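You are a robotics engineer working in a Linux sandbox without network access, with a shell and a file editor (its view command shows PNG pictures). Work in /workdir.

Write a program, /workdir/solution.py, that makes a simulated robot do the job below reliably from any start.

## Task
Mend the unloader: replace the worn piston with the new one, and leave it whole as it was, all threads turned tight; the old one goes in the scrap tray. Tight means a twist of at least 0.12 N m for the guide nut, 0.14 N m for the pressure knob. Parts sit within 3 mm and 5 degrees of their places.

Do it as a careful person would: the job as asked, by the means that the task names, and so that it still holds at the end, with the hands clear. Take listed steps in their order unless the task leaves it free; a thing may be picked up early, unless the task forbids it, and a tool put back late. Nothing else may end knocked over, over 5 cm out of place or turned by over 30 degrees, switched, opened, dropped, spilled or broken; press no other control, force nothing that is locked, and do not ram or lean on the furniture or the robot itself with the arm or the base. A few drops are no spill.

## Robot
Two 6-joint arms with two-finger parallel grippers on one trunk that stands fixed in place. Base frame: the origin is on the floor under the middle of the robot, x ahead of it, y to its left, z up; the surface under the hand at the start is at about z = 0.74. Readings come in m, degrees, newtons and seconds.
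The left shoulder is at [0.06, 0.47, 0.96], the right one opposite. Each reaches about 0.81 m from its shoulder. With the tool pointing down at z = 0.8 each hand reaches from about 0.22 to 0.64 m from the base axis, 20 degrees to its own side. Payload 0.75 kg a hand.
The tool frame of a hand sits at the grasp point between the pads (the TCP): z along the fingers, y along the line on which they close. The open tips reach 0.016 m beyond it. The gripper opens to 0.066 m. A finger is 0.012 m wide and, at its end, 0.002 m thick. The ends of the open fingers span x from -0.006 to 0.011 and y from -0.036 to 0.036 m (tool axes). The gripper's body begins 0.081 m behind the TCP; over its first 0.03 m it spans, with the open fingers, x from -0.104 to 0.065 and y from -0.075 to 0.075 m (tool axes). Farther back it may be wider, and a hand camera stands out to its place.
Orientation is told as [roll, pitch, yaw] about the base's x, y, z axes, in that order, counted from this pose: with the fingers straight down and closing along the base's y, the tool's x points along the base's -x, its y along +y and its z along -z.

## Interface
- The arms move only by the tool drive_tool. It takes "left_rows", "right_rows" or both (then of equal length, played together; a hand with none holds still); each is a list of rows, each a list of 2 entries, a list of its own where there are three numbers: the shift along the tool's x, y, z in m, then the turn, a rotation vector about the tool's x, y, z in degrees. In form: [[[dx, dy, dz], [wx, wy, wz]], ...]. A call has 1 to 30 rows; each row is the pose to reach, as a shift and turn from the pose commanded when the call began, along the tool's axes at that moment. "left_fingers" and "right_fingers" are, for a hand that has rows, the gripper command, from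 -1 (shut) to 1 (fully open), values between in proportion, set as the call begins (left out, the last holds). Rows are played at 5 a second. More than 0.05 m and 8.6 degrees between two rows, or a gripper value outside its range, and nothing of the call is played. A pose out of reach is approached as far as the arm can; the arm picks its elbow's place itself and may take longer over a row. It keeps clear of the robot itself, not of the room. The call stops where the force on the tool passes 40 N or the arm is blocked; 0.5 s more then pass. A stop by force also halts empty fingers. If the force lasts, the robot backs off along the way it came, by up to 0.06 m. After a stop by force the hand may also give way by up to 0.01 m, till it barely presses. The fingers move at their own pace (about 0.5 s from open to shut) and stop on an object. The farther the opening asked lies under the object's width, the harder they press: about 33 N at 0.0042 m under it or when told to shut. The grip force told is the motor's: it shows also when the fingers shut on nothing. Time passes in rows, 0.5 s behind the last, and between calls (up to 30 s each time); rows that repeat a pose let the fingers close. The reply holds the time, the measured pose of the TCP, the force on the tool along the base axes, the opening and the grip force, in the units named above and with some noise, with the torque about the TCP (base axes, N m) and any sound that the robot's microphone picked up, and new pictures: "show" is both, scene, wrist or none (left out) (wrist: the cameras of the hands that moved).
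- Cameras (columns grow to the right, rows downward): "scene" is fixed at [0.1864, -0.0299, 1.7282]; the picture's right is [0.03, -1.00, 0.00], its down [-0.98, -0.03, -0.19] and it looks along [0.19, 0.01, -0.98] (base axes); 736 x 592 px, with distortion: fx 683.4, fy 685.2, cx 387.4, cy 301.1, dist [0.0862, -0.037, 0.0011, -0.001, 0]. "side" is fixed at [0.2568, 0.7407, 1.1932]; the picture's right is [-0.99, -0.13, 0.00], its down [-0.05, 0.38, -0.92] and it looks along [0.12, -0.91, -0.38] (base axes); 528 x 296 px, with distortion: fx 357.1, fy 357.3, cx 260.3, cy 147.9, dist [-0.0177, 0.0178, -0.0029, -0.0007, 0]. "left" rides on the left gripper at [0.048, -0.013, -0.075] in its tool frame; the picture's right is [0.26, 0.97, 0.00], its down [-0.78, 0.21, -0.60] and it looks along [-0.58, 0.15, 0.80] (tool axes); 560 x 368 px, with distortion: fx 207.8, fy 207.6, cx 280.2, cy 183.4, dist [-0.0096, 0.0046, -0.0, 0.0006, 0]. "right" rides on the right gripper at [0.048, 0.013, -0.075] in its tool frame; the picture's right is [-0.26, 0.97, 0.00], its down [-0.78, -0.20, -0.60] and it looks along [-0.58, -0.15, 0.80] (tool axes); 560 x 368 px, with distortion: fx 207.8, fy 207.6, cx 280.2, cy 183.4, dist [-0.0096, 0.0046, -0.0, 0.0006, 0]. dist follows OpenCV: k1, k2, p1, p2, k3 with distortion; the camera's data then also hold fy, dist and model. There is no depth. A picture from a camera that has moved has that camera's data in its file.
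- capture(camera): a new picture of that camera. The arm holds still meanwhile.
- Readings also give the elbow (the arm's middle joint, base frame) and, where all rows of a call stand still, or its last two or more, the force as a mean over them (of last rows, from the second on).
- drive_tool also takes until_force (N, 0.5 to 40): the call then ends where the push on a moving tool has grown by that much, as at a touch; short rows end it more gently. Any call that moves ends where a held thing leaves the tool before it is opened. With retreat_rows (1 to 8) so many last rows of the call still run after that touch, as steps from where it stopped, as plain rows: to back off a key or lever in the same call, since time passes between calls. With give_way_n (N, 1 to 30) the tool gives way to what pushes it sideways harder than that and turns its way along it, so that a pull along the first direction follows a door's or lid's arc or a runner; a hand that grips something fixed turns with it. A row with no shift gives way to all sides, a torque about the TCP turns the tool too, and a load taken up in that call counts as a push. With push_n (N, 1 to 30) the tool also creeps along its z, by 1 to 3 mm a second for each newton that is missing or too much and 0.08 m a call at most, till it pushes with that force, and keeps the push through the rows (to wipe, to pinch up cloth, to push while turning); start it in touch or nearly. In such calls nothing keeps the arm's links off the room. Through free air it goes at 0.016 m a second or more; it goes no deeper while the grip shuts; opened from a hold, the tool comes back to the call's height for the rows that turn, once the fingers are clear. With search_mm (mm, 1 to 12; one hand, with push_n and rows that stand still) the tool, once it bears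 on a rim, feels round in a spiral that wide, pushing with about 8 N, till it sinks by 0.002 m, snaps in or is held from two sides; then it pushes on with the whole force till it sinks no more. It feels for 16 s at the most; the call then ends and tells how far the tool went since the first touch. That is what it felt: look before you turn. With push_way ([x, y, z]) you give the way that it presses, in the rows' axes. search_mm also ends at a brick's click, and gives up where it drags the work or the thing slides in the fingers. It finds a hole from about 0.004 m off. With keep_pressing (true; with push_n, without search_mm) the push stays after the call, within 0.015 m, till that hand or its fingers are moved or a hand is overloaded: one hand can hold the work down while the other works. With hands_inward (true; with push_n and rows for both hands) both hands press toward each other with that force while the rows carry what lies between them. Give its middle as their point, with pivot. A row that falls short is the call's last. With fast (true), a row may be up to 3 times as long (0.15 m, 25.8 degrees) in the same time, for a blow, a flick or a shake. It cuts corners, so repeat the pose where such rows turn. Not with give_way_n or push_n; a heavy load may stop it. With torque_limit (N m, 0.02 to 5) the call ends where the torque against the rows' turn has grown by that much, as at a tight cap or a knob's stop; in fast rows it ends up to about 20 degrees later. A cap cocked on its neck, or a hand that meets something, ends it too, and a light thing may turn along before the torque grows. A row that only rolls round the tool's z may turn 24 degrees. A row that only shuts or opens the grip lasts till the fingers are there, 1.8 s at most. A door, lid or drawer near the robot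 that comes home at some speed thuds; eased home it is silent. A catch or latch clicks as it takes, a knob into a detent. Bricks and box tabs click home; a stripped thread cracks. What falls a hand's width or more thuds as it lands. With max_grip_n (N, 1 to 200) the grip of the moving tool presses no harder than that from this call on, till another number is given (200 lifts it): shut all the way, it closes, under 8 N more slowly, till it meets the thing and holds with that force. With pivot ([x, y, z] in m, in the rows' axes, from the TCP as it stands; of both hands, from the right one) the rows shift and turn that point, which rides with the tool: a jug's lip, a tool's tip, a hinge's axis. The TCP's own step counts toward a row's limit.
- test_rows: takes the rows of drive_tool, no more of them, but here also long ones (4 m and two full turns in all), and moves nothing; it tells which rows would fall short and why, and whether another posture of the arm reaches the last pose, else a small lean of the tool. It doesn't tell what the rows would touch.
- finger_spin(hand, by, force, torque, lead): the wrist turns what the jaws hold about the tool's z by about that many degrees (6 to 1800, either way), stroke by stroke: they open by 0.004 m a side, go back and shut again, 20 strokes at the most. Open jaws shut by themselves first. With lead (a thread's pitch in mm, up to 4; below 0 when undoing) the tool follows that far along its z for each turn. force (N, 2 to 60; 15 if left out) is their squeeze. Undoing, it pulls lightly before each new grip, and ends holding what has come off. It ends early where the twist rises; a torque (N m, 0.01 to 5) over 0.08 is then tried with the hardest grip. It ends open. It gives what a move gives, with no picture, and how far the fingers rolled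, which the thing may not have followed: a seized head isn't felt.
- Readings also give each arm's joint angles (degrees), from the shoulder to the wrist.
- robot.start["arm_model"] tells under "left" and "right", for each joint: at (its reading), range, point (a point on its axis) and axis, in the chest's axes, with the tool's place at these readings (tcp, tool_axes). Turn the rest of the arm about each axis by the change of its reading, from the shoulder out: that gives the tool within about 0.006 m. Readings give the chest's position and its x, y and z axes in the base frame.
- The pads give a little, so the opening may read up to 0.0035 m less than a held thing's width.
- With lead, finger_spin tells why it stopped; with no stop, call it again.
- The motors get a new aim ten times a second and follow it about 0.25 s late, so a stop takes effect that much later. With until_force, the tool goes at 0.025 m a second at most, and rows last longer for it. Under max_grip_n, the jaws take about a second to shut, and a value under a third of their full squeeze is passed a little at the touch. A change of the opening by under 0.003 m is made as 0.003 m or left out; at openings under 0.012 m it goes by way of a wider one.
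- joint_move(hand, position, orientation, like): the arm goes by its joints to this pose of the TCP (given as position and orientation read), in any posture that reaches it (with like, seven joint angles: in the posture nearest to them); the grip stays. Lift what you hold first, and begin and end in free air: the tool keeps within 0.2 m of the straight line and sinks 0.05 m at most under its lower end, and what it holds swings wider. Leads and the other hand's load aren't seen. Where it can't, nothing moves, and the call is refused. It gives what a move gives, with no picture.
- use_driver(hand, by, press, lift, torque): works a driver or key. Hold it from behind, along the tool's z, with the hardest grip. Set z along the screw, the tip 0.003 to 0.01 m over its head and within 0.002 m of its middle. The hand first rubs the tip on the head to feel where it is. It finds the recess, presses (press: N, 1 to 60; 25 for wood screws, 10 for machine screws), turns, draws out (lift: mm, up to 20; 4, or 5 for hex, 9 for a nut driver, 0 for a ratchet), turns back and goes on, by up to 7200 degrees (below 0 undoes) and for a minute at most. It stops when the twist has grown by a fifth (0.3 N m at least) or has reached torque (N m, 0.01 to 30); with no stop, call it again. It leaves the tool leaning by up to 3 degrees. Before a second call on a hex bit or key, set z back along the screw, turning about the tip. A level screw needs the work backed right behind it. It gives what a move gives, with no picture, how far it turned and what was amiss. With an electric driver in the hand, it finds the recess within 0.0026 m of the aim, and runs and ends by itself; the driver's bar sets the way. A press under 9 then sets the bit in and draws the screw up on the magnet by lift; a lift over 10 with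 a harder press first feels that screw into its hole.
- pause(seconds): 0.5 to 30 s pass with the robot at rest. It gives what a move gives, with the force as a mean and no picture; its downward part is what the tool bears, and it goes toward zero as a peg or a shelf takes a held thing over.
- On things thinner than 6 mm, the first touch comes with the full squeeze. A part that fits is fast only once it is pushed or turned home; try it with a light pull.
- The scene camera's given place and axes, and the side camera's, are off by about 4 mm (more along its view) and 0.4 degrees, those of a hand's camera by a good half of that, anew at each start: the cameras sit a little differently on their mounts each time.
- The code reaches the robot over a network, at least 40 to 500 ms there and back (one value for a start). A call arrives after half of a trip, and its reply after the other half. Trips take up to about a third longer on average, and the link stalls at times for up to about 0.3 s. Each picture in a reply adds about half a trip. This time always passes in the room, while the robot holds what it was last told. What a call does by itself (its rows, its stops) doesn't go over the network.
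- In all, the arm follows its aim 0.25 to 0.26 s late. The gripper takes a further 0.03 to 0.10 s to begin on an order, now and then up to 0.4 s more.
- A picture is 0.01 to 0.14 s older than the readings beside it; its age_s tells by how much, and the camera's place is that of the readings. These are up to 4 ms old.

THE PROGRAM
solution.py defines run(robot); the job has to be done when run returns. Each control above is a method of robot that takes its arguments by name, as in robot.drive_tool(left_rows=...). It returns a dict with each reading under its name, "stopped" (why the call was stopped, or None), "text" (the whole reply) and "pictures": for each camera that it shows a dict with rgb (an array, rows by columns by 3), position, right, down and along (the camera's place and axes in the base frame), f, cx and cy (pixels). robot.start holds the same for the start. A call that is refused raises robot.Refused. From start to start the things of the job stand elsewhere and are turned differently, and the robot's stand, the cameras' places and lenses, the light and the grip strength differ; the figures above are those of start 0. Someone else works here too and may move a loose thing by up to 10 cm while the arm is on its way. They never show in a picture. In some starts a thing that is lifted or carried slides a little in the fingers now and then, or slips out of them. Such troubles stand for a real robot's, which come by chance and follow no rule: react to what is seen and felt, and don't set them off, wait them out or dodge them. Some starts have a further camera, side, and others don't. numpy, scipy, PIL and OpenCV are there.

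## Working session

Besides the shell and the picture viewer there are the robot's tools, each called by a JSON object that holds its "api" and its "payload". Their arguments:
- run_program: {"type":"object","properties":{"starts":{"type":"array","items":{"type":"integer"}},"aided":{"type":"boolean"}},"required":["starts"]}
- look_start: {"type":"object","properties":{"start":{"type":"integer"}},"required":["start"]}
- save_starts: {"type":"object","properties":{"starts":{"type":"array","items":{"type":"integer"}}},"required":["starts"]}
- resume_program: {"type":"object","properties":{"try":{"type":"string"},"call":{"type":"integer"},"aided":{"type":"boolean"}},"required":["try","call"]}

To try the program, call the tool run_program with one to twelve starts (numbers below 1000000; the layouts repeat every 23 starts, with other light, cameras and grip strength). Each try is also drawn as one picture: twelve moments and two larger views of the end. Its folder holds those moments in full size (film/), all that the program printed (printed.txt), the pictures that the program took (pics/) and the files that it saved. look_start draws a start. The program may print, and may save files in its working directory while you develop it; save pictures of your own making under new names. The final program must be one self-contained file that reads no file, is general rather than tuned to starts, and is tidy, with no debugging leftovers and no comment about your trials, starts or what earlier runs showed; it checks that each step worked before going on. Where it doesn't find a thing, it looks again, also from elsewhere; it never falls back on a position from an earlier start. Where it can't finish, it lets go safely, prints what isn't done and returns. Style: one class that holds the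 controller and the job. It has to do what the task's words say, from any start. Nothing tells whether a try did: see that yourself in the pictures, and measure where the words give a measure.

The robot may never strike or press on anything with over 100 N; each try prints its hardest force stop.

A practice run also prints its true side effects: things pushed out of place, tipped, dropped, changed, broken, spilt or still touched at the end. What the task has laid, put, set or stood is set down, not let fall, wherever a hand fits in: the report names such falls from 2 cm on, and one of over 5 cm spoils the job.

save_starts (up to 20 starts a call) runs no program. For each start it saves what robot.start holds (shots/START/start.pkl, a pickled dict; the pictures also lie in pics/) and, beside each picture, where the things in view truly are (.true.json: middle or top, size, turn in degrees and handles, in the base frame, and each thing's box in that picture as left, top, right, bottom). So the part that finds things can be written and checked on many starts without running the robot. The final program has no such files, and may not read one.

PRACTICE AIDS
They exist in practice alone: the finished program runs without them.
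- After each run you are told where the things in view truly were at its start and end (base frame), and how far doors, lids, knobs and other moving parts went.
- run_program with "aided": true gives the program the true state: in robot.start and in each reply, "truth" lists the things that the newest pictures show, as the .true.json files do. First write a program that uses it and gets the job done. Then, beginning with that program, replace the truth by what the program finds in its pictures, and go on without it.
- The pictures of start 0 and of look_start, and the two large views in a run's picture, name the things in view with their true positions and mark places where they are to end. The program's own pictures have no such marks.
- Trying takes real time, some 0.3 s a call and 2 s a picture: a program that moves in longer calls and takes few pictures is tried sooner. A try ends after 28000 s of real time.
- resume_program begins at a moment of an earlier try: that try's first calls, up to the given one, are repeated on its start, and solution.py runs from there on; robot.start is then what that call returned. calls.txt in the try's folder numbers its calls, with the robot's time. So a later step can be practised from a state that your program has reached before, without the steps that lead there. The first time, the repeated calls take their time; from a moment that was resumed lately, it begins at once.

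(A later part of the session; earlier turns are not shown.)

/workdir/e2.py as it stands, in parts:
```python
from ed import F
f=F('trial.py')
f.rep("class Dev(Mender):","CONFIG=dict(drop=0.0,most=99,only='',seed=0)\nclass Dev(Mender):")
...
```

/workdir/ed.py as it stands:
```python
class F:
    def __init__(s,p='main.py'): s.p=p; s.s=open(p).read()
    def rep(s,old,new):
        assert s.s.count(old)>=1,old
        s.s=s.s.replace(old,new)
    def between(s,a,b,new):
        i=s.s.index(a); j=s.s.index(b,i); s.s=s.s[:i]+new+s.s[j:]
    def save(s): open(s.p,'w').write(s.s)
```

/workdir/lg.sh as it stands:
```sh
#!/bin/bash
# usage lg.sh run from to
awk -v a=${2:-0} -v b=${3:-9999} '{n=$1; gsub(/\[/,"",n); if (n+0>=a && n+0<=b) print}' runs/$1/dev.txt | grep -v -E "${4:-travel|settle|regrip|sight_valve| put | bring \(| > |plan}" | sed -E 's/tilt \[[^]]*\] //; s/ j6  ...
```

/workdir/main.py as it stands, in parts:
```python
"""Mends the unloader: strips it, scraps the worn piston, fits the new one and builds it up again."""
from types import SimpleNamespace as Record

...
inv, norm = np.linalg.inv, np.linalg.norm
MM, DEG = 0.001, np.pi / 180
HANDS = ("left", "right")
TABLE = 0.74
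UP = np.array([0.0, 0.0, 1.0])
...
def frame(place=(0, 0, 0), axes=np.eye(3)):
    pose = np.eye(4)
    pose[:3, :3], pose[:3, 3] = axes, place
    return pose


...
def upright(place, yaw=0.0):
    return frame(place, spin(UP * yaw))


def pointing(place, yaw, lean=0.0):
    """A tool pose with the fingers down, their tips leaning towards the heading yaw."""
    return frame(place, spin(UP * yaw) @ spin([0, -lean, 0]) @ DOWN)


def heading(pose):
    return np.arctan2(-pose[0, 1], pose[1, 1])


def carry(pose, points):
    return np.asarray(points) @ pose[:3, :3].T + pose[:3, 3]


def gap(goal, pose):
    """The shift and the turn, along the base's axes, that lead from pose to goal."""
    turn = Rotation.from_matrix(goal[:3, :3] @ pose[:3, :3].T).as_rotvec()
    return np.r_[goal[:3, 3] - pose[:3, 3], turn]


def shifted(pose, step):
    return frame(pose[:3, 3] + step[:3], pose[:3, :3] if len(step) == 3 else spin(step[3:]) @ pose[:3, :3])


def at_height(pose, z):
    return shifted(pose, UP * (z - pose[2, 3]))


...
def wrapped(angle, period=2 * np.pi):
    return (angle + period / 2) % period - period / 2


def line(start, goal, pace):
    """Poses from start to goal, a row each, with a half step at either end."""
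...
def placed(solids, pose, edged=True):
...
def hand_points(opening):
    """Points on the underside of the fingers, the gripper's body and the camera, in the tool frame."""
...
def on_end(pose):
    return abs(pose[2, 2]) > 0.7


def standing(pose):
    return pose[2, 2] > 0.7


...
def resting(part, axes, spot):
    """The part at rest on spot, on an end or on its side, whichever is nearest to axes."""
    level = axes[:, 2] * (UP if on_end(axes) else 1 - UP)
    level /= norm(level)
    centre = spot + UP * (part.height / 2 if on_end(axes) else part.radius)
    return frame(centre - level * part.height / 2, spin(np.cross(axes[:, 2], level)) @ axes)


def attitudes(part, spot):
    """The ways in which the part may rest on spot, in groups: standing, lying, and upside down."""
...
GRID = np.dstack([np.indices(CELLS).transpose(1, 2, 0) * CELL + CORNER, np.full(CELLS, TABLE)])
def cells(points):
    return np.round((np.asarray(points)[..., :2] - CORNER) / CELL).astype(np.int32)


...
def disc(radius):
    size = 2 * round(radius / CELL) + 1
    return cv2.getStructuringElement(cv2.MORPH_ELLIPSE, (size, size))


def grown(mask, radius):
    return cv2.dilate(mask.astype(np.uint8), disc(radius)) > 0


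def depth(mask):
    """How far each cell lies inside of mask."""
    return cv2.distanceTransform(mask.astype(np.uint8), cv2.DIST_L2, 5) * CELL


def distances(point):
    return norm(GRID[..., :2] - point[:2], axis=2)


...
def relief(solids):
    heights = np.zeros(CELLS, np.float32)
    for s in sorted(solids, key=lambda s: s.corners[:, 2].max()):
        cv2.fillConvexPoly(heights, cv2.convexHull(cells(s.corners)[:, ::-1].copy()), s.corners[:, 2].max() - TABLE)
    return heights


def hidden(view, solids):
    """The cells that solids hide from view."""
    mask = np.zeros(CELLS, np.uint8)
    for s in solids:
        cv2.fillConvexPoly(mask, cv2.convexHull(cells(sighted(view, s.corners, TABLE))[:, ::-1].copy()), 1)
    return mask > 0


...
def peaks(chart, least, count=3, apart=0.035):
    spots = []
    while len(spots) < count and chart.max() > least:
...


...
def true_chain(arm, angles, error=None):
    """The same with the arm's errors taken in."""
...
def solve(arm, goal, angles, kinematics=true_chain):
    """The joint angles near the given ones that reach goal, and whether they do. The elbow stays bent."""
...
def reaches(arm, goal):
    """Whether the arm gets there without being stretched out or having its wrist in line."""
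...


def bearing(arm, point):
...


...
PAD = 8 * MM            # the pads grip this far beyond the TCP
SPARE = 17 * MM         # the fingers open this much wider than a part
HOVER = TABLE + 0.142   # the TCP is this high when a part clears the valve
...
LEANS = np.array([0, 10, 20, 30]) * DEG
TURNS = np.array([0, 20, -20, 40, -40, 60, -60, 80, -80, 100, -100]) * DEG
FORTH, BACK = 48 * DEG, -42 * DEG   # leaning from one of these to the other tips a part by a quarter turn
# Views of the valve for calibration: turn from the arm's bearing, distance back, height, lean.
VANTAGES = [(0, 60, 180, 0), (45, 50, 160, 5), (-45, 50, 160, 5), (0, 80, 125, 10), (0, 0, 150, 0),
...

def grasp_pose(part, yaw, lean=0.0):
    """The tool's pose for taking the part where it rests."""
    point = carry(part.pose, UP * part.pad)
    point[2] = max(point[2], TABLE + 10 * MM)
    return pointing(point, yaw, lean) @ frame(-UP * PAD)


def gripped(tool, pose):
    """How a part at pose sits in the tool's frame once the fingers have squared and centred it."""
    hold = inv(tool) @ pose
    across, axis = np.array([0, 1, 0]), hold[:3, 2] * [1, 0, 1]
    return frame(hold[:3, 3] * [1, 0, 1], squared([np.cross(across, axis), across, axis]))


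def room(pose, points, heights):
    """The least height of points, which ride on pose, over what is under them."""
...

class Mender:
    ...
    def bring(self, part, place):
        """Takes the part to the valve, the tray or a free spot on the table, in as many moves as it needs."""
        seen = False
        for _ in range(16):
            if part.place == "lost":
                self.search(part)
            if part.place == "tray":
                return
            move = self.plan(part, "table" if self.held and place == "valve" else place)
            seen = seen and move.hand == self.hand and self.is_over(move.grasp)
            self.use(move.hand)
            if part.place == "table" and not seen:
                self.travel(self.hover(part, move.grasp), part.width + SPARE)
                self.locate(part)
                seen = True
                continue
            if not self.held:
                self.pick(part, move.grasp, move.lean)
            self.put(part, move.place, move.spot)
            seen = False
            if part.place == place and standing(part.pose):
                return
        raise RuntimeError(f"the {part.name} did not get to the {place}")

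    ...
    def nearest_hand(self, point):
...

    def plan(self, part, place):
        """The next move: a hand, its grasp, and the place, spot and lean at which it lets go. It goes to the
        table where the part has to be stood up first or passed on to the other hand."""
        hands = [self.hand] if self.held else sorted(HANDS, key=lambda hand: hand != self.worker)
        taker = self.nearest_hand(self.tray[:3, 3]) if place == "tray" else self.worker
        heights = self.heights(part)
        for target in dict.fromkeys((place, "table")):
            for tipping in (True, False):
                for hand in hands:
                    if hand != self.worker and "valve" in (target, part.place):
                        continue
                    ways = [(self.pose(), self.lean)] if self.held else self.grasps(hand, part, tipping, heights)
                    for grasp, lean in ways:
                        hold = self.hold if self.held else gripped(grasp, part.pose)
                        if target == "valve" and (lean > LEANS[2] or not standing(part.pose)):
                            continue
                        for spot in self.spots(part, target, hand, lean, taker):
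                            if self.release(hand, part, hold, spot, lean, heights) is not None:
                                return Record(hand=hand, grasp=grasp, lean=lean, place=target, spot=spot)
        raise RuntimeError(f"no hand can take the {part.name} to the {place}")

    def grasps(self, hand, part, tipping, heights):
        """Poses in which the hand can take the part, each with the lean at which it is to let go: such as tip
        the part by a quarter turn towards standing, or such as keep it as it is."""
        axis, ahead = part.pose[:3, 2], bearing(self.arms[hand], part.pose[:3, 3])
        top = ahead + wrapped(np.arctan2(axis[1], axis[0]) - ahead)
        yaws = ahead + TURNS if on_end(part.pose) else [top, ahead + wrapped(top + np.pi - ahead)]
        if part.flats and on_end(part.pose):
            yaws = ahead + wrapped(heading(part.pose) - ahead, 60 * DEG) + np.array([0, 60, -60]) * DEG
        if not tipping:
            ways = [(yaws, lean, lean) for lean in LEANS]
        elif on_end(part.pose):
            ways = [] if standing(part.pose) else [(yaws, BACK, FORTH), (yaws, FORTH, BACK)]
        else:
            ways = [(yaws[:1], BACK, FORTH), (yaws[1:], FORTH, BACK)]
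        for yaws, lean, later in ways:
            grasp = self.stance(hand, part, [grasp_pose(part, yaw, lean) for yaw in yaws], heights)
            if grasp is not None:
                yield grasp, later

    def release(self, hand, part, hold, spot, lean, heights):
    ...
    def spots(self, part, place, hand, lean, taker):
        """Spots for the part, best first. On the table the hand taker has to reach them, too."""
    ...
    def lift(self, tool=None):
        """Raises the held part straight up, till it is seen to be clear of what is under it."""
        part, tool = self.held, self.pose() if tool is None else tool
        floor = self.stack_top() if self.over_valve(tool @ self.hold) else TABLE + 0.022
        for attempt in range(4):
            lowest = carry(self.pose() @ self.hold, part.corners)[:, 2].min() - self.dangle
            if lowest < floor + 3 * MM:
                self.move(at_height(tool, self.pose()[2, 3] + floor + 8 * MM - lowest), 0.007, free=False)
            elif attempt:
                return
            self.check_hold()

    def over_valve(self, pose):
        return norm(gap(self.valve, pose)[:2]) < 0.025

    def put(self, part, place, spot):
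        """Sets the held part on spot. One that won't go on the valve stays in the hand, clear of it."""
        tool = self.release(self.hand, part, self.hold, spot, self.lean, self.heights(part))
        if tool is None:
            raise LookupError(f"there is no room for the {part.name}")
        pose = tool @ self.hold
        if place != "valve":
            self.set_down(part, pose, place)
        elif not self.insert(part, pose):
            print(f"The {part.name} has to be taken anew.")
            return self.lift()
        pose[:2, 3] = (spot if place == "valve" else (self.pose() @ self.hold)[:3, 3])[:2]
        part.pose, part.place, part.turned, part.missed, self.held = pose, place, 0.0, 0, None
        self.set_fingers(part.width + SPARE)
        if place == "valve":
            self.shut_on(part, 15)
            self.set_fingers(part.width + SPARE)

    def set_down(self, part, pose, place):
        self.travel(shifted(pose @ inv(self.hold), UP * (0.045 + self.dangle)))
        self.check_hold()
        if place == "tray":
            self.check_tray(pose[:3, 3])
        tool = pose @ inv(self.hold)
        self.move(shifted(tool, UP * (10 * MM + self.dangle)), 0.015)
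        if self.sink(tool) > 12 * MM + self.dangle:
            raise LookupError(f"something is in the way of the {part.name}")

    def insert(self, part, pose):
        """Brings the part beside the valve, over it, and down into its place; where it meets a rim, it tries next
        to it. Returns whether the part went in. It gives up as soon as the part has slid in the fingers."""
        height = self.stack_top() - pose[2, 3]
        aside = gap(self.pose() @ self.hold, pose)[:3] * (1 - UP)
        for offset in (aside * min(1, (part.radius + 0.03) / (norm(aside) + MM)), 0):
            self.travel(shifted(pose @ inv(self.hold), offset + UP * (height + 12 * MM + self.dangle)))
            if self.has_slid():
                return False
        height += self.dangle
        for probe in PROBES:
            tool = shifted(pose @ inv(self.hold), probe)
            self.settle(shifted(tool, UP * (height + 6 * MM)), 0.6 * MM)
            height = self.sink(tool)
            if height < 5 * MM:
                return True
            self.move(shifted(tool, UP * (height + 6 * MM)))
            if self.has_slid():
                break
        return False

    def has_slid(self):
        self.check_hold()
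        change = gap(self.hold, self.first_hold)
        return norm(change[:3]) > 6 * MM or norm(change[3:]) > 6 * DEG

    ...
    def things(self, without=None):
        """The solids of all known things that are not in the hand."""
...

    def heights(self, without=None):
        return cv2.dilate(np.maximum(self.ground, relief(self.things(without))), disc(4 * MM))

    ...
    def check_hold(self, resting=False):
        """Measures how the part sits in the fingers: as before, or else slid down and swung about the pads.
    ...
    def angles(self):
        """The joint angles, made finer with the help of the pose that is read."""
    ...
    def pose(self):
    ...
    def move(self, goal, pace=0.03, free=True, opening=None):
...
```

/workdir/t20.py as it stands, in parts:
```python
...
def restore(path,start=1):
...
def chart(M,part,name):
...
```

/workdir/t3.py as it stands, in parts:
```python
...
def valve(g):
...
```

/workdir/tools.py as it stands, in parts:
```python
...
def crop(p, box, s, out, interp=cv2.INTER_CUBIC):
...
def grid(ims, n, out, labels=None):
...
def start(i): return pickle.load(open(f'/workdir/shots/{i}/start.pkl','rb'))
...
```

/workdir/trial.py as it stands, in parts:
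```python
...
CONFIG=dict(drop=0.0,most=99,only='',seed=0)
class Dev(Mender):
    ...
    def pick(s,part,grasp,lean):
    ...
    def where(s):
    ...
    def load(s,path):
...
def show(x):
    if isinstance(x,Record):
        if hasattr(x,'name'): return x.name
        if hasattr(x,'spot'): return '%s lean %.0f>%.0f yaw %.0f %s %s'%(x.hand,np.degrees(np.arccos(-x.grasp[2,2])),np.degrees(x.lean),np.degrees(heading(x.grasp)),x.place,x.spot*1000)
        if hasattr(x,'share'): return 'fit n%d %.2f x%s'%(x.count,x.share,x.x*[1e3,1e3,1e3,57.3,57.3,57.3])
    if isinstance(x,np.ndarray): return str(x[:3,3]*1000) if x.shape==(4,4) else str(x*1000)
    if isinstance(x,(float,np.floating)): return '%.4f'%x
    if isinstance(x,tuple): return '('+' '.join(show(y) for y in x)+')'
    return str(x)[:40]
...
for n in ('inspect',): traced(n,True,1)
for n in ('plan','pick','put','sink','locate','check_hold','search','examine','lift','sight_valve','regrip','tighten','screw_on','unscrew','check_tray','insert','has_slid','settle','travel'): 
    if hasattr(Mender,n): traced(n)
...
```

View /workdir/v/a.jpg

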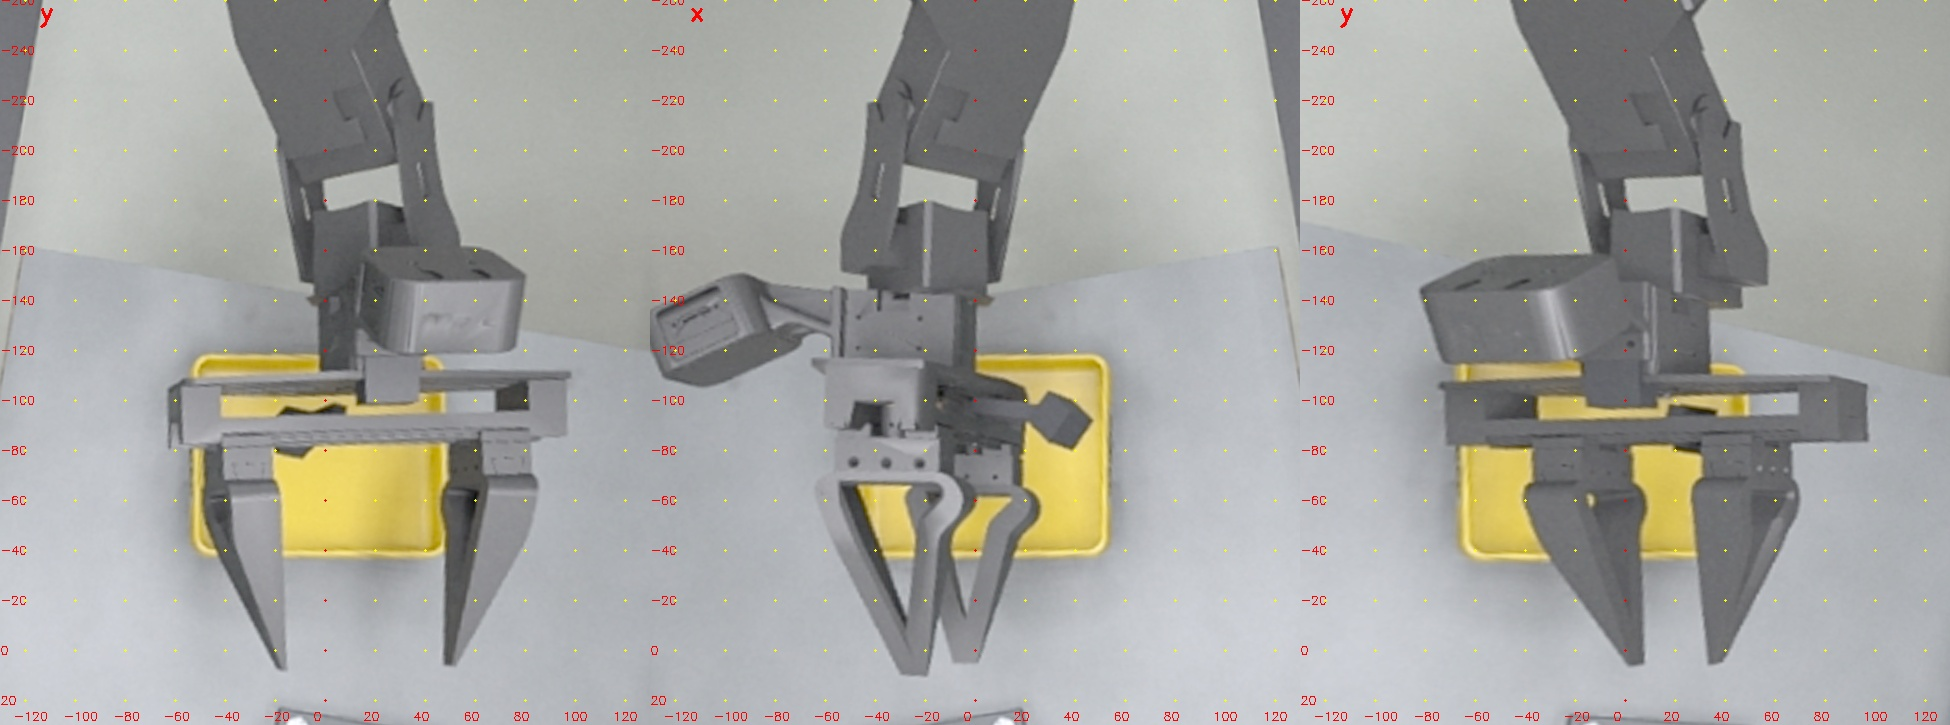

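```bash
cd /workdir; cat > e3.py <<'EOF'
from ed import F
f=F()
f.between('def hand_points','PORTS =','''def hand_points(opening):
    """Points on the underside of the fingers, their rail and the brackets before and behind it (tool frame)."""
    fingers = [[x, side * (opening / 2 / MM + y), 16 - t] for t in range(0, 73, 12) for side in (1, -1)
               for x in np.linspace(-1 - 0.38 * t, 9 + 0.28 * t, 3) for y in np.linspace(0, 2 + 0.35 * t, 3)]
    rail = [[x, y, -73] for x in (-22, -7, 7, 22) for y in range(-75, 76, 15)]
    brackets = [[x, y, z] for x, z in ((65, -80), (57, -69), (42, -76), (-104, -100), (-88, -95), (-72, -100),
                                       (-56, -105), (-40, -105)) for y in range(-28, 29, 14)]
    return np.array(fingers + rail + brackets) * MM


''')
f.rep('''FORTH, BACK = 48 * DEG, -42 * DEG   # leaning from one of these to the other tips a part by a quarter turn
''','''# Leaning from the first of such a pair to the second tips a part by a quarter turn.
TIP_UP = np.array([(-38, 52), (-30, 60), (-45, 45)]) * DEG
TIP_DOWN = np.array([(44, -46), (36, -54), (50, -40)]) * DEG
''')
f.between('    def grasps(self','    def spots(self','''    def grasps(self, hand, part, tipping, heights, margins=MARGINS):
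        """Poses in which the hand can take the part, each with the lean at which it is to let go: such as tip
        the part by a quarter turn towards standing, or such as keep it as it is."""
        axis, ahead = part.pose[:3, 2], bearing(self.arms[hand], part.pose[:3, 3])
        top = np.arctan2(axis[1], axis[0])
        yaws = ahead + TURNS if on_end(part.pose) else [top, top + np.pi]
        if part.flats and on_end(part.pose):
            yaws = ahead + wrapped(heading(part.pose) - ahead, 60 * DEG) + np.array([0, 60, -60]) * DEG
        if not tipping:
            ways = [(yaws, lean, lean) for lean in LEANS]
        elif on_end(part.pose):
            ways = [] if standing(part.pose) else [(yaws, *leans) for leans in (*TIP_UP, *TIP_DOWN)]
        else:
            ways = [([top], *leans) for leans in TIP_UP] + [([top + np.pi], *leans) for leans in TIP_DOWN]
        for yaws, lean, later in ways:
            grasp = self.stance(hand, part, [grasp_pose(part, yaw, lean) for yaw in yaws], heights, margins)
            if grasp is not None:
                yield grasp, later

    def release(self, hand, part, hold, spot, lean, heights):
        """A pose in which the hand can leave the part on spot. A part that doesn't stand yet is left so that
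        it can be tipped up."""
        def tippable(tool):
            left = Record(**{**vars(part), "pose": tool @ hold})
            return any(True for _ in self.grasps(hand, left, True, heights, MARGINS[:1]))

        poses = [pointing(spot, bearing(self.arms[hand], spot) + turn, lean) @ hold for turn in TURNS]
        tools = (resting(part, pose[:3, :3], spot) @ inv(hold) for pose in poses)
        if not standing(poses[0]) and spot[2] == TABLE:
            tools = filter(tippable, tools)
        return self.stance(hand, part, list(tools), heights)

    def stance(self, hand, part, tools, heights, margins=MARGINS):
        """The first of the poses that the hand can take up, well clear of all else or else just clear; or None."""
        arm, points = self.arms[hand], hand_points(part.width + SPARE)
        tips = points[:, 2] > 0
        for margin in margins:
            for tool in tools:
                if (room(tool, points[~tips], heights) > margin and room(tool, points[tips], heights) > -3 * MM
                        and reaches(arm, tool) and reaches(arm, at_height(tool, HOVER))):
                    return tool
        return None

''')
f.rep("LEANS = np.array([0, 10, 20, 30]) * DEG\n","MARGINS = (9 * MM, 2 * MM)\nLEANS = np.array([0, 10, 20, 30]) * DEG\n")
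f.rep("peaks(np.where(allowed, score, -1), -1, 8, 0.02)]","peaks(np.where(allowed, score, -1), -1, 12, 0.025)]")
f.rep('''        self.ground = np.clip(1.5 * depth(self.strange), 0.04, 0.27).astype(np.float32) * self.strange
''','''        bulky = grown(depth(self.strange) > 5 * MM, 6 * MM) & self.strange
        self.ground = np.clip(1.5 * depth(bulky), 0.04, 0.27).astype(np.float32) * bulky
''')
f.rep('''        path = [start] + line(start, goal, 0.01)
''','''        path = self.route(start, goal, 0.01)
''')
f.rep('''        for pose in [start] + line(start, goal, 0.026):
''','''        for pose in self.route(start, goal, 0.026):
''')
f.rep('''    def settle(self, goal, within):''','''    def route(self, start, goal, pace):
        """The straight way. Where the tool has to turn far, it turns as it does when the joints run evenly."""
        if norm(gap(goal, start)[3:]) < 45 * DEG:
            return [start] + line(start, goal, pace)
        halfway = true_chain(self.arm, (self.angles() + solve(self.arm, goal, self.arm.zero)[0]) / 2)[0]
        halfway[:3, 3] = (start[:3, 3] + goal[:3, 3]) / 2
        return [start] + line(start, halfway, pace) + line(halfway, goal, pace)

    def settle(self, goal, within):''')
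f.rep('''        if norm(gap(goal, start)[:2]) < 0.012:
            return''','''        if norm(gap(goal, start)[:2]) < 0.012 and goal[:3, 2] @ start[:3, 2] > 0.97:
            return''')
f.save()
EOF
python e3.py; cat > t22.py <<'EOF'
from t20 import *
import time
rng=np.random.default_rng(int(sys.argv[2]) if len(sys.argv)>2 else 0)
def sim(M,part,place):
    seq=[]
    for _ in range(6):
        try: m=M.plan(part,place)
        except RuntimeError: return seq+['FAIL']
        hold=gripped(m.grasp,part.pose); tool=M.release(m.hand,part,hold,m.spot,m.lean,M.heights(part))
        seq.append('%s%.0f>%.0f'%(m.hand[0],np.degrees(np.arccos(-m.grasp[2,2])),np.degrees(m.lean)))
        p=tool@hold; part.pose=upright(p[:3,3]+np.r_[rng.normal(0,.002,2),0],rng.normal(0,4*DEG))@frame(-p[:3,3])@p
        if m.place==place: return seq
    return seq+['LOOP']
for path in sorted(glob.glob(sys.argv[1])):
    M=restore(path); M.held=None
    M.strange=~M.bare&~grown(hidden(M.scene,M.things()),5*MM)
    for p in M.parts:
        if p.place=='table': M.strange&=~grown(hidden(M.scene,placed(p.shape,p.pose)),12*MM)
    bulky=grown(depth(M.strange)>5*MM,6*MM)&M.strange; M.ground=np.clip(1.5*depth(bulky),0.04,0.27).astype(np.float32)*bulky
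    out=[]
    for part in (M.nut,M.spring,M.knob,M.new):
        keep=(part.place,part.pose)
        for k in range(6):
            free=(depth(M.bare&(M.heights(part)==0))>part.height/2+.002)&(distances(M.valve[:3,3])<.22)
            spot=GRID[free][rng.integers(free.sum())]
            g=attitudes(part,spot); g=g[2] if len(g)>2 and k==0 else g[1]
            part.place,part.pose='table',g[rng.integers(len(g))]
            t=time.time(); r=sim(M,part,'valve'); out.append(len(r))
            if r[-1] in('FAIL','LOOP') or time.time()-t>25: print('  ',part.name,(spot-M.valve[:3,3])[:2]*1e3,r,'%.0fs'%(time.time()-t))
        part.place,part.pose=keep
    print(path,out)
EOF
time python t22.py 'runs/02[36]*/state_1[456]?_fit_part_guidenut.pkl'
```

```text
   guide nut [ -67.2 -206.9] ['FAIL'] 0s
   guide nut [-151.2  -42.9] ['FAIL'] 0s
   spring [ 30.8 -86.9] ['FAIL'] 0s
   spring [-75.2   5.1] ['FAIL'] 0s
runs/023_start3/state_158_fit_part_guidenut.pkl [4, 1, 3, 3, 2, 1, 1, 1, 2, 2, 3, 3, 3, 3, 2, 2, 3, 2, 3, 3, 3, 3, 3, 3]
   guide nut [ -10.  -171.9] ['FAIL'] 0s
   guide nut [ -88.  -131.9] ['FAIL'] 0s
   spring [ 88.  -59.9] ['FAIL'] 0s
   spring [  60.  -171.9] ['r10>10', 'l0>0', 'l0>0', 'l0>0', 'l0>0', 'l38>52', 'LOOP'] 2s
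runs/026_start1/state_154_fit_part_guidenut.pkl [4, 3, 1, 1, 3, 2, 5, 3, 1, 4, 2, 7, 3, 2, 3, 2, 3, 3, 3, 2, 2, 2, 3, 3]
   guide nut [-138.5  -90.5] ['l0>0', 'l0>0', 'l0>0', 'l0>0', 'l0>0', 'l0>0', 'LOOP'] 2s
   guide nut [ 39.5 127.5] ['FAIL'] 0s
   guide nut [-132.5   67.5] ['FAIL'] 0s
   guide nut [-76.5  31.5] ['FAIL'] 0s
   spring [  51.5 -156.5] ['FAIL'] 1s
   spring [ 41.5 121.5] ['FAIL'] 0s
   spring [  37.5 -136.5] ['FAIL'] 1s
   pressure knob [  67.5 -108.5] ['FAIL'] 1s
   new piston [  79.5 -138.5] ['FAIL'] 1s
runs/026_start7/state_146_fit_part_guidenut.pkl [3, 3, 7, 1, 1, 1, 1, 3, 1, 4, 1, 3, 3, 5, 1, 2, 2, 5, 3, 3, 1, 4, 2, 2]
   guide nut [  41.5 -192.5] ['FAIL'] 1s
   guide nut [  19.5 -122.5] ['FAIL'] 1s
   spring [-142.5  -98.5] ['l0>0', 'l0>0', 'l0>0', 'l0>0', 'l0>0', 'l0>0', 'LOOP'] 4s
   spring [-180.5 -114.5] ['l0>0', 'l0>0', 'l0>0', 'l0>0', 'l0>0', 'l0>0', 'LOOP'] 3s
   spring [-92.5  43.5] ['FAIL'] 0s
   spring [   7.5 -112.5] ['r20>20', 'l0>0', 'l0>0', 'l0>0', 'l0>0', 'l0>0', 'LOOP'] 4s
   spring [  61.5 -126.5] ['FAIL'] 1s
   spring [ 111.5 -104.5] ['FAIL'] 0s
runs/026_start7/state_162_fit_part_guidenut.pkl [3, 1, 2, 4, 1, 3, 7, 7, 1, 7, 1, 1, 3, 3, 3, 4, 3, 3, 3, 3, 2, 3, 2, 4]
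real	1m33.560s
user	1m32.433s
sys	0m1.016s
```

```bash
cd /workdir; cat > e4.py <<'EOF'
from ed import F
f=F()
f.between('def grasp_pose','def gripped','''def grasp_pose(part, yaw, lean=0.0, cant=0.0):
    """The tool's pose for taking the part where it rests, with the finger tips off the table. It may be
    canted about the part's axis."""
    point = carry(part.pose, UP * (part.pad if on_end(part.pose) else 0.6 * part.height))
    tool = shifted(pointing(point, yaw, lean), np.r_[0, 0, 0, part.pose[:3, 2] * cant]) @ frame(-UP * PAD)
    return shifted(tool, UP * max(0, TABLE - MM - carry(tool, hand_points(part.width + SPARE))[:, 2].min()))


''')
f.between('''        if not tipping:
            ways = [(yaws''','''            if grasp is not None:
                yield''','''        if not tipping:
            ways = [(yaws, lean, lean, cant) for cant in (CANTS[:1] if on_end(part.pose) else CANTS) for lean in LEANS]
        elif on_end(part.pose):
            ways = [] if standing(part.pose) else [(yaws, *leans, 0) for leans in (*TIP_UP, *TIP_DOWN)]
        else:
            ways = [([top], *leans, 0) for leans in TIP_UP] + [([top + np.pi], *leans, 0) for leans in TIP_DOWN]
        for yaws, lean, later, cant in ways:
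            grasp = self.stance(hand, part, [grasp_pose(part, yaw, lean, cant) for yaw in yaws], heights, margins)
''')
f.rep("TURNS = np.array","CANTS = np.array([0, 15, -15, 30, -30]) * DEG\nTURNS = np.array")
f.save()
f=F('t22.py')
f.rep("""            t=time.time(); r=sim(M,part,'valve'); out.append(len(r))
""","""            t=time.time(); p0=part.pose; r=sim(M,part,'valve'); out.append(len(r))
            if r[-1] in('FAIL','LOOP'):
                im=chart(M,part,''); im=np.ascontiguousarray(im)
                for pp,col in ((p0,(255,0,255)),(part.pose,(0,0,0))):
                    a,b=[(599-int(c[1]),349-int(c[0])) for c in cells(carry(pp,[[0,0,0],[0,0,part.height]]))]; cv2.arrowedLine(im,a,b,col,2)
                c=cells(M.valve[:3,3]); ims.append(crop(im,(599-c[1]-150,349-c[0]-90,599-c[1]+150,349-c[0]+140),1.3,None)); labels.append(part.name[:6]+r[-1])
""")
f.rep("import time","import time\nfrom tools import *\nims=[];labels=[]")
f.s+="grid(ims[:15],5,'v/a.png',labels)\n"
f.save()
EOF
python e4.py; time python t22.py 'runs/02[36]*/state_1[456]?_fit_part_guidenut.pkl'
```

```text
   guide nut [-189.2035   57.0922] ['r0>0', 'r0>0', 'r0>0', 'r0>0', 'r0>0', 'r0>0', 'LOOP'] 3s
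   guide nut [-113.2035 -148.9078] ['FAIL'] 0s
   spring [-125.2035 -118.9078] ['FAIL'] 0s
runs/023_start3/state_158_fit_part_guidenut.pkl [5, 7, 1, 3, 3, 3, 4, 2, 3, 1, 3, 2, 3, 2, 2, 2, 2, 2, 3, 3, 3, 3, 3, 3]
   guide nut [ 72.001  -21.8625] ['FAIL'] 0s
   guide nut [-101.999  -179.8625] ['FAIL'] 0s
runs/026_start1/state_154_fit_part_guidenut.pkl [3, 1, 3, 3, 3, 1, 3, 3, 3, 2, 2, 3, 3, 2, 2, 2, 2, 2, 2, 3, 2, 2, 3, 2]
   guide nut [-76.5058 -48.5064] ['l0>0', 'l0>0', 'l0>0', 'l0>0', 'l0>0', 'l0>0', 'LOOP'] 13s
   spring [ -50.5058 -112.5064] ['FAIL'] 0s
runs/026_start7/state_146_fit_part_guidenut.pkl [7, 3, 3, 3, 3, 4, 2, 3, 1, 3, 3, 3, 3, 2, 2, 3, 2, 3, 3, 2, 2, 3, 3, 2]
   spring [ 75.4942 -54.5064] ['FAIL'] 1s
runs/026_start7/state_162_fit_part_guidenut.pkl [6, 3, 3, 3, 6, 4, 3, 3, 3, 5, 1, 2, 3, 2, 3, 2, 2, 2, 3, 3, 3, 3, 3, 3]
real	3m2.431s
user	2m58.496s
sys	0m1.065s
```

View /workdir/v/a.png

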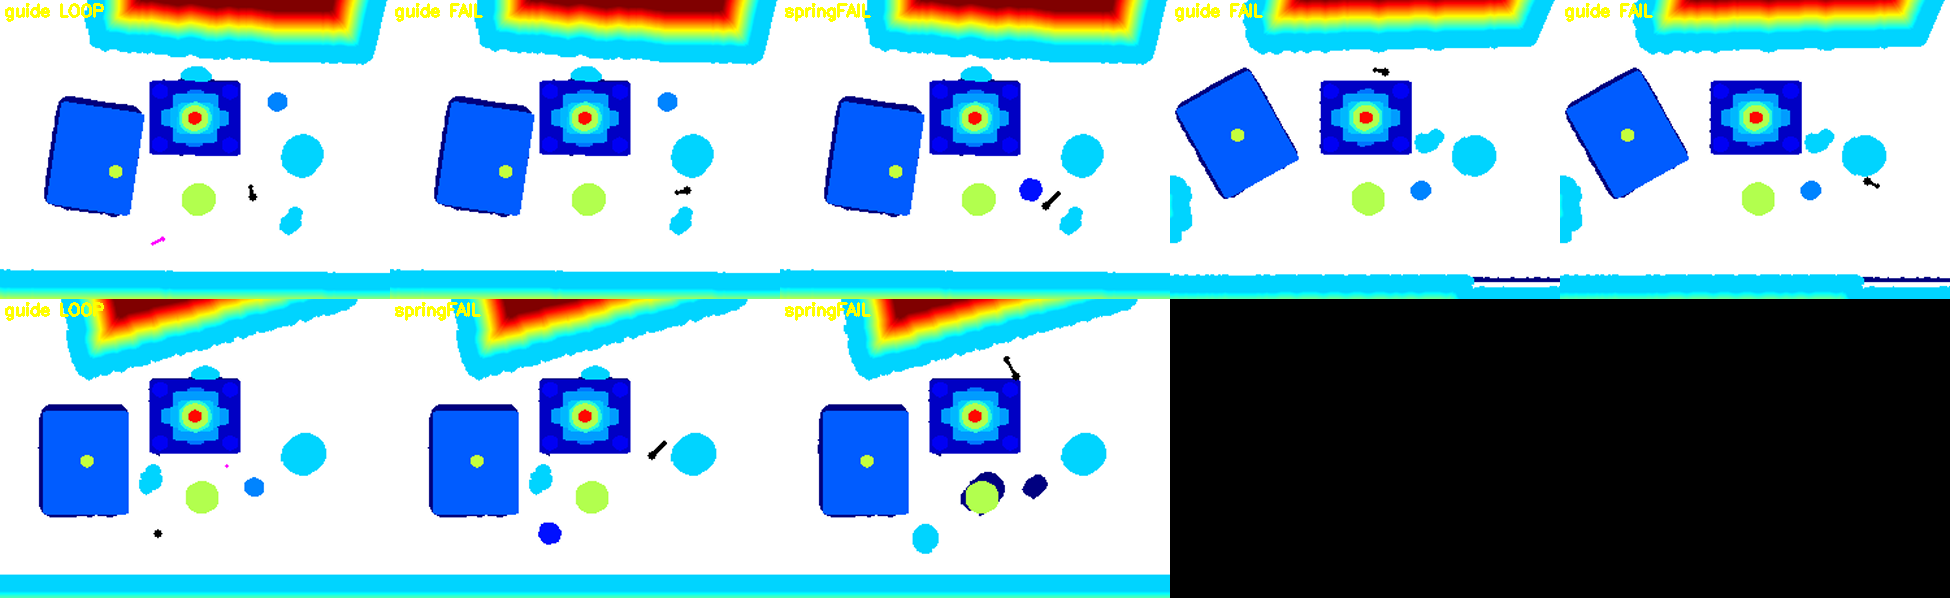

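```bash
cd /workdir; cat > e5.py <<'EOF'
from ed import F
f=F()
f.between('# Leaning from the first','# Views of the valve','FORTH, BACK = 48 * DEG, -42 * DEG   # leaning from one of these to the other tips a part by a quarter turn\n')
f.rep('from types import','from itertools import product\nfrom types import')
f.between('''            if not self.held:
                self.pick(''','''            seen = False
            if part.place == place''','''            if not self.held:
                self.pick(part, move.grasp, move.lean)
                if self.has_slid():
                    continue
            self.put(part, move.place, move.pose)
''')
f.between('    def plan(self','    def stance(self','''    def plan(self, part, place):
        """The next move: a hand, its grasp, and the place, pose and lean in which it leaves the part. It goes to
        the table where the part has to be stood up first or passed on to the other hand. Where there is no room
        otherwise, the things of unknown height are taken to be low."""
        hands = [self.hand] if self.held else sorted(HANDS, key=lambda hand: hand != self.worker)
        taker = self.nearest_hand(self.tray[:3, 3]) if place == "tray" else self.worker
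        maps = [self.heights(part), self.heights(part, 0.25)]
        for heights, target, tipping, hand in product(maps, dict.fromkeys((place, "table")), (True, False), hands):
            if hand != self.worker and "valve" in (target, part.place):
                continue
            if target == "valve" and not standing(part.pose) or target == "tray" and tipping:
                continue
            for grasp, lean in [(self.pose(), self.lean)] if self.held else self.grasps(hand, part, tipping, heights):
                if target == "valve" and lean > LEANS[2]:
                    break
                hold = self.hold if self.held else gripped(grasp, part.pose)
                for spot in self.spots(part, target, hand, lean, taker):
                    tool = self.release(hand, part, hold, spot, lean, heights)
                    if tool is not None:
                        return Record(hand=hand, grasp=grasp, lean=lean, place=target, pose=tool @ hold)
        raise RuntimeError(f"no hand can take the {part.name} to the {place}")

    def grasps(self, hand, part, tipping, heights, margins=MARGINS):
        """Poses in which the hand can take the part, each with the lean at which it is to let go: such as tip
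        the part by a quarter turn towards standing, or such as keep it as it is."""
        axis, ahead = part.pose[:3, 2], bearing(self.arms[hand], part.pose[:3, 3])
        yaws = ahead + TURNS if on_end(part.pose) else np.arctan2(axis[1], axis[0]) + np.array([0, np.pi])
        if part.flats and on_end(part.pose):
            yaws = ahead + wrapped(heading(part.pose) - ahead, 60 * DEG) + np.array([0, 60, -60]) * DEG
        if not tipping:
            ways = [(yaws, lean, lean, cant) for cant in (CANTS[:1] if on_end(part.pose) else CANTS) for lean in LEANS]
        elif on_end(part.pose):
            ways = [] if standing(part.pose) else [(yaws, BACK, FORTH, 0), (yaws, FORTH, BACK, 0)]
        else:
            ways = [(yaws[:1], BACK, FORTH, 0), (yaws[1:], FORTH, BACK, 0)]
        for yaws, lean, later, cant in ways:
            grasp = self.stance(hand, part, [grasp_pose(part, yaw, lean, cant) for yaw in yaws], heights, margins)
            if grasp is not None:
                yield grasp, later

    def release(self, hand, part, hold, spot, lean, heights):
        """A pose in which the hand can leave the part on spot. A part that is neither standing nor being tipped
        is left so that it can be tipped up."""
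        def tippable(tool):
            left = Record(**{**vars(part), "pose": tool @ hold})
            return any(True for _ in self.grasps(hand, left, True, heights, MARGINS[:1]))

        poses = [pointing(spot, bearing(self.arms[hand], spot) + turn, lean) @ hold for turn in TURNS]
        tools = (resting(part, pose[:3, :3], spot) @ inv(hold) for pose in poses)
        if not standing(poses[0]) and lean in LEANS and spot[2] == TABLE:
            tools = filter(tippable, tools)
        return self.stance(hand, part, list(tools), heights)

''')
f.between('    def put(self','        if place != "valve":','''    def put(self, part, place, pose):
        """Leaves the held part at pose. One that won't go on the valve stays in the hand, clear of it."""
''')
f.rep('''        pose[:2, 3] = (spot if place == "valve" else (self.pose() @ self.hold)[:3, 3])[:2]
''','')
f.rep('''            raise LookupError(f"something is in the way of the {part.name}")
''','''            raise LookupError(f"something is in the way of the {part.name}")
        pose[:2, 3] = (self.pose() @ self.hold)[:2, 3]
''')
f.rep('''            if self.has_slid():
                return False''','''            self.check_hold()
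            if self.has_slid():
                return False''')
f.rep('''            if self.has_slid():
                break''','''            self.check_hold()
            if self.has_slid():
                break''')
f.rep('''    def has_slid(self):
        self.check_hold()
''','''    def has_slid(self):
''')
f.rep('''    def heights(self, without=None):
        return cv2.dilate(np.maximum(self.ground, relief(self.things(without))), disc(4 * MM))''','''    def heights(self, without=None, caution=1.0):
        ground = np.where(self.ground > 0.05, self.ground, self.ground * caution)
        return cv2.dilate(np.maximum(ground, relief(self.things(without))), disc(4 * MM))''')
f.save()
f=F('t22.py')
f.rep("hold=gripped(m.grasp,part.pose); tool=M.release(m.hand,part,hold,m.spot,m.lean,M.heights(part))","pass")
f.rep("p=tool@hold;","p=m.pose;")
f.save()
f=F('trial.py')
f.rep("hasattr(x,'spot')","hasattr(x,'grasp')"); f.rep("x.place,x.spot*1000)","x.place,x.pose[:3,3]*1000)"); f.rep("'has_slid',","")
f.save()
EOF
python e5.py; time python t22.py 'runs/02[36]*/state_1[456]?_fit_part_guidenut.pkl'
```

```text
runs/023_start3/state_158_fit_part_guidenut.pkl [5, 3, 3, 4, 3, 4, 4, 4, 3, 3, 3, 3, 3, 2, 2, 3, 2, 3, 3, 3, 3, 3, 2, 3]
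   guide nut [-119.999   172.1375] ['FAIL'] 0s
runs/026_start1/state_154_fit_part_guidenut.pkl [4, 3, 1, 4, 3, 3, 3, 3, 2, 3, 2, 3, 3, 3, 3, 3, 3, 3, 2, 3, 3, 3, 3, 2]
   guide nut [ 35.4942 181.4936] ['l0>0', 'r30>30', 'r48>-42', 'r0>0', 'l10>10', 'l0>0', 'LOOP'] 17s
   guide nut [-160.5058  -54.5064] ['l30>0', 'l0>0', 'l0>0', 'l0>0', 'l0>0', 'l0>0', 'LOOP'] 2s
runs/026_start7/state_146_fit_part_guidenut.pkl [7, 4, 3, 6, 7, 3, 3, 4, 3, 3, 3, 3, 3, 3, 3, 3, 3, 3, 3, 3, 4, 3, 3, 3]
   guide nut [ 73.4942 -36.5064] ['FAIL'] 1s
   spring [-108.5058   37.4936] ['l18>10', 'l10>10', 'l10>10', 'l10>10', 'l10>10', 'l48>-42', 'LOOP'] 1s
   spring [ 87.4942 -24.5064] ['FAIL'] 0s
runs/026_start7/state_162_fit_part_guidenut.pkl [5, 1, 3, 3, 2, 3, 4, 7, 3, 1, 3, 5, 4, 4, 3, 4, 3, 3, 2, 5, 3, 3, 3, 3]
real	2m17.222s
user	2m11.472s
sys	0m1.588s
```

```bash
cd /workdir; cat > t23.py <<'EOF'
from t20 import *
rng=np.random.default_rng(0)
M=restore('runs/026_start7/state_146_fit_part_guidenut.pkl'); M.held=None
M.strange=~M.bare&~grown(hidden(M.scene,M.things()),5*MM)
for p in M.parts:
    if p.place=='table': M.strange&=~grown(hidden(M.scene,placed(p.shape,p.pose)),12*MM)
bulky=grown(depth(M.strange)>5*MM,6*MM)&M.strange; M.ground=np.clip(1.5*depth(bulky),0.04,0.27).astype(np.float32)*bulky
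for part in (M.nut,M.spring):
  keep=part.pose
  part.pose=attitudes(part,M.valve[:3,3]+[-.16,-.054,0])[1][7]
  for k in range(4):
    H=M.heights(part); arm=M.arms['left']; pts=hand_points(part.width+SPARE); tips=pts[:,2]>0
    a=part.pose[:3,2]; top=np.arctan2(a[1],a[0])
    print(part.name,(part.pose[:3,3]-M.valve[:3,3])*1e3,'top %.0f'%np.degrees(top))
    for yaw,lean,later in ((top,BACK,FORTH),(top+np.pi,FORTH,BACK)):
        g=grasp_pose(part,yaw,lean); hold=gripped(g,part.pose)
        sp=M.spots(part,'table','left',later,'left')
        t=pointing(sp[0],0,later); t=resting(part,(t@hold)[:3,:3],sp[0])@inv(hold)
        print('   lean %.0f room %.0f %.0f'%(np.degrees(lean),room(g,pts[~tips],H)*1e3,room(g,pts[tips],H)*1e3),reaches(arm,g),reaches(arm,at_height(g,HOVER)),'release',sum(M.release('left',part,hold,s,later,H) is not None for s in sp),'flat %.1f %.1f'%(room(t,pts[~tips],H*0)*1e3,room(t,pts[tips],H*0)*1e3))
    m=M.plan(part,'valve'); p=m.pose; print(' ->',np.degrees(m.lean))
    part.pose=upright(p[:3,3]+np.r_[rng.normal(0,.002,2),0],rng.normal(0,4*DEG))@frame(-p[:3,3])@p
    if standing(part.pose): break
  part.pose=keep
EOF
python t23.py
```

```text
guide nut [-157.8  -62.2   13.8] top 105
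   lean -42 room -47 7 False False release 3 flat 9.2 -1.8
   lean 48 room -53 2 True False release 1 flat 15.3 3.6
 -> 0.0
guide nut [-173.3 -137.2   13.8] top 99
   lean -42 room 19 7 False True release 3 flat 9.2 -1.8
   lean 48 room 12 2 False False release 1 flat 15.3 3.6
 -> 0.0
guide nut [-181.1 -134.7   13.8] top 38
   lean -42 room 11 7 True True release 3 flat 9.2 -1.8
   lean 48 room 4 2 False True release 1 flat 15.3 3.6
 -> 48.00000000000001
spring [-156.   -68.8   10.2] top 105
   lean -42 room -51 4 False False release 4 flat 17.4 6.3
   lean 48 room -56 -1 True False release 2 flat 23.5 11.7
 -> 0.0
spring [-97.8 -90.6  10.2] top -176
   lean -42 room -19 4 True True release 4 flat 17.4 6.3
   lean 48 room 10 -1 True True release 2 flat 23.5 11.7
 -> -42.0
```

```bash
cd /workdir; cat > e6.py <<'EOF'
from ed import F
f=F()
f.between('        def tippable(tool):','        poses = [pointing(spot','''        def tippable(tool):
            left = (Record(**{**vars(part), "pose": upright(spot, turn * DEG) @ frame(-spot) @ tool @ hold})
                    for turn in (-8, 8))
            return all(any(self.grasps(hand, one, True, heights, MARGINS[:1])) for one in left)

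''')
f.rep("-1, 12, 0.025)]","-1, 24, 0.025)]")
f.save()
EOF
python e6.py; time python t22.py 'runs/026*7/state_1[456]?_fit_part_guidenut.pkl'; cat > solution.py <<'EOF'
import sys
sys.path.insert(0,'/workdir')
import trial
trial.CONFIG.update(drop=0.6,most=3)
run=trial.run
EOF
```

```text
   guide nut [ 71.4942 -86.5064] ['FAIL'] 1s
runs/026_start7/state_146_fit_part_guidenut.pkl [1, 3, 3, 3, 3, 2, 3, 3, 3, 2, 3, 3, 3, 3, 2, 3, 4, 3, 3, 3, 2, 4, 3, 3]
runs/026_start7/state_162_fit_part_guidenut.pkl [4, 3, 3, 3, 4, 3, 3, 3, 3, 3, 3, 3, 4, 3, 3, 3, 3, 3, 3, 3, 2, 3, 3, 3]
real	1m51.259s
user	1m49.146s
sys	0m2.244s
```

{"api": "run_program", "payload": {"starts": [1,7], "aided": true}}

```text
start 1: the program ran to its end; ended at 294 s after 158 calls; force stops 0; side effects: none; picture: runs/028_start1/film.png
truly, at the start (base frame, m): new piston middle [0.401, 0.036, 0.772], turned 138.0 degrees; pressure knob middle [0.44, 0.13, 0.825], turned -90.0 degrees; scrap tray top [0.414, 0.326, 0.744], turned -60.0 degrees; piston collar middle [0.38, -0.035, 0.747], turned -90.0 degrees; brush strip middle [0.41, -0.212, 0.758], turned 0.0 degrees; scrap tray middle [0.414, 0.326, 0.753], turned -60.0 degrees; brush strip middle [0.41, -0.262, 0.758], turned 0.0 degrees; leaflet middle [0.648, 0.09, 0.873], turned -89.0 degrees; brush strip middle [0.41, -0.312, 0.758], turned 0.0 degrees; brush strip middle [0.41, -0.362, 0.758], turned 0.0 degrees
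truly, at the end (base frame, m): new piston middle [0.398, 0.166, 0.753], turned 91.0 degrees; valve spring middle [0.325, 0.205, 0.756], turned -93.0 degrees; guide nut middle [0.327, 0.039, 0.748], turned 31.0 degrees; pressure knob middle [0.315, 0.125, 0.773], turned 104.0 degrees; worn piston middle [0.412, 0.327, 0.776], turned -71.0 degrees; scrap tray top [0.414, 0.326, 0.744], turned -60.0 degrees; brush strip middle [0.41, -0.362, 0.758], turned 0.0 degrees; brush strip middle [0.41, -0.312, 0.758], turned 0.0 degrees; scrap tray middle [0.414, 0.326, 0.753], turned -60.0 degrees; brush strip middle [0.41, -0.262, 0.758], turned 0.0 degrees; brush strip middle [0.41, -0.212, 0.758], turned 0.0 degrees
Trouble: the new piston slipped out of the fingers.
Stopped: no hand can take the new piston to the valve. Not done: fit the new piston, fit the guide nut, fit the spring, fit the pressure knob, check the result.

start 7: the program ran to its end; ended at 296 s after 137 calls; force stops 0; side effects: none; picture: runs/028_start7/film.png
truly, at the start (base frame, m): new piston middle [0.389, 0.147, 0.772], turned -38.0 degrees; pressure knob middle [0.49, 0.08, 0.825], turned -90.0 degrees; scrap tray top [0.419, 0.246, 0.744], turned -89.0 degrees; scrap tray middle [0.419, 0.246, 0.753], turned -89.0 degrees; piston collar middle [0.43, -0.085, 0.747], turned -90.0 degrees; brush strip middle [0.46, -0.262, 0.758], turned 0.0 degrees; brush strip middle [0.46, -0.312, 0.758], turned 0.0 degrees
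truly, at the end (base frame, m): new piston middle [0.392, 0.145, 0.772], turned -46.0 degrees; valve spring middle [0.38, -0.01, 0.756], turned -101.0 degrees; guide nut middle [0.385, 0.174, 0.748], turned 30.0 degrees; pressure knob middle [0.365, 0.069, 0.773], turned 98.0 degrees; worn piston middle [0.49, 0.08, 0.812], turned -90.0 degrees; scrap tray top [0.419, 0.247, 0.744], turned -90.0 degrees; brush strip middle [0.46, -0.412, 0.758], turned 0.0 degrees; brush strip middle [0.46, -0.362, 0.758], turned 0.0 degrees; brush strip middle [0.46, -0.312, 0.758], turned 0.0 degrees; scrap tray middle [0.419, 0.247, 0.753], turned -90.0 degrees; brush strip middle [0.46, -0.262, 0.758], turned 0.0 degrees
Trouble: the guide nut slipped out of the fingers.
Stopped: no hand can take the guide nut to the table. Not done: take off the guide nut, scrap the worn piston, fit the new piston, fit the guide nut, fit the spring, fit the pressure knob, check the result.
```

```bash
cd /workdir; cat > dl.sh <<'EOF'
#!/bin/bash
# log after each DROP
for n in $(grep -E "DROP" runs/$1/dev.txt | sed -E 's/\[([0-9]+).*/\1/'); do ./lg.sh $1 $n $((n+${2:-40})) "travel|settle|regrip|sight_valve| bring \(| > |lift|sink|!! (bring|fit_part|take_off|put|pick|insert)| put | pick |search|${3:-xxx}" ${4:-170}; echo; done
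EOF
chmod +x dl.sh; ./dl.sh 028_start1; ./dl.sh 028_start7; cat > t24.py <<'EOF'
from t17 import *
ims=[]
for a in sys.argv[1:]:
    run,n=a.split(':'); 
    f=sorted(glob.glob(f'runs/{run}/view_*.pkl'))[-1] if n=='' else f'runs/{run}/view_{int(n):03d}.pkl'
    d=pickle.load(open(f,'rb')); im=np.ascontiguousarray(d['view']['rgb'][...,::-1])
    ims.append(crop(im,(100,20,460,330),2,None) if im.shape[1]==560 else im)
grid(ims,3,'v/a.jpg',sys.argv[1:])
EOF
python t24.py 028_start1: 028_start7:
```

```text
[149 277s] ## DROP new piston foot [-50.6 18.3 75. ]
[154 284s] survey tray [-25.9 197. ] true [-26. 196.] ya pres[-125. -5.] yaw 104.0 tilt 0 z [ 0. 66.]; spri[-115. 75.] yaw -93.0 tilt 0 z [ 0. 32.]; guid[-113. -91.] yaw 
[156 288s] examine (2) = True est [-70.9 33.7 8.6] yaw 1 tilt 90.3 true [-42. 36.] yaw 91.0 tilt 90 z [ 3. 23.]
[156 288s] !! plan RuntimeError('no hand can take the new piston to the valve') tcp [-93.6 67.4 96.9] yaw -44 open 65.9/0N Fz 0
[158 294s] end real 302

[123 270s] ## DROP guide nut foot [-165.1 53.2 78.9]
[131 279s] survey tray [-89.5 157.5] true [-71. 167.] ya pres[-125. -11.] yaw 98.0 tilt 0 z [ 0. 66.]; spri[-110. -90.] yaw -101.0 tilt 0 z [ 0. 32.]; guid[-105. 94.] yaw
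[135 290s] examine (4) = True est [-103.1 94.7 17. ] yaw 19 tilt 180.0 true [-105. 94.] yaw 30.0 tilt 0 z [ 0. 17.]
[135 290s] !! plan RuntimeError('no hand can take the guide nut to the table') tcp [-141.6 97.4 100. ] yaw 10 open 66.1/0N Fz -0
[137 296s] end real 292
```

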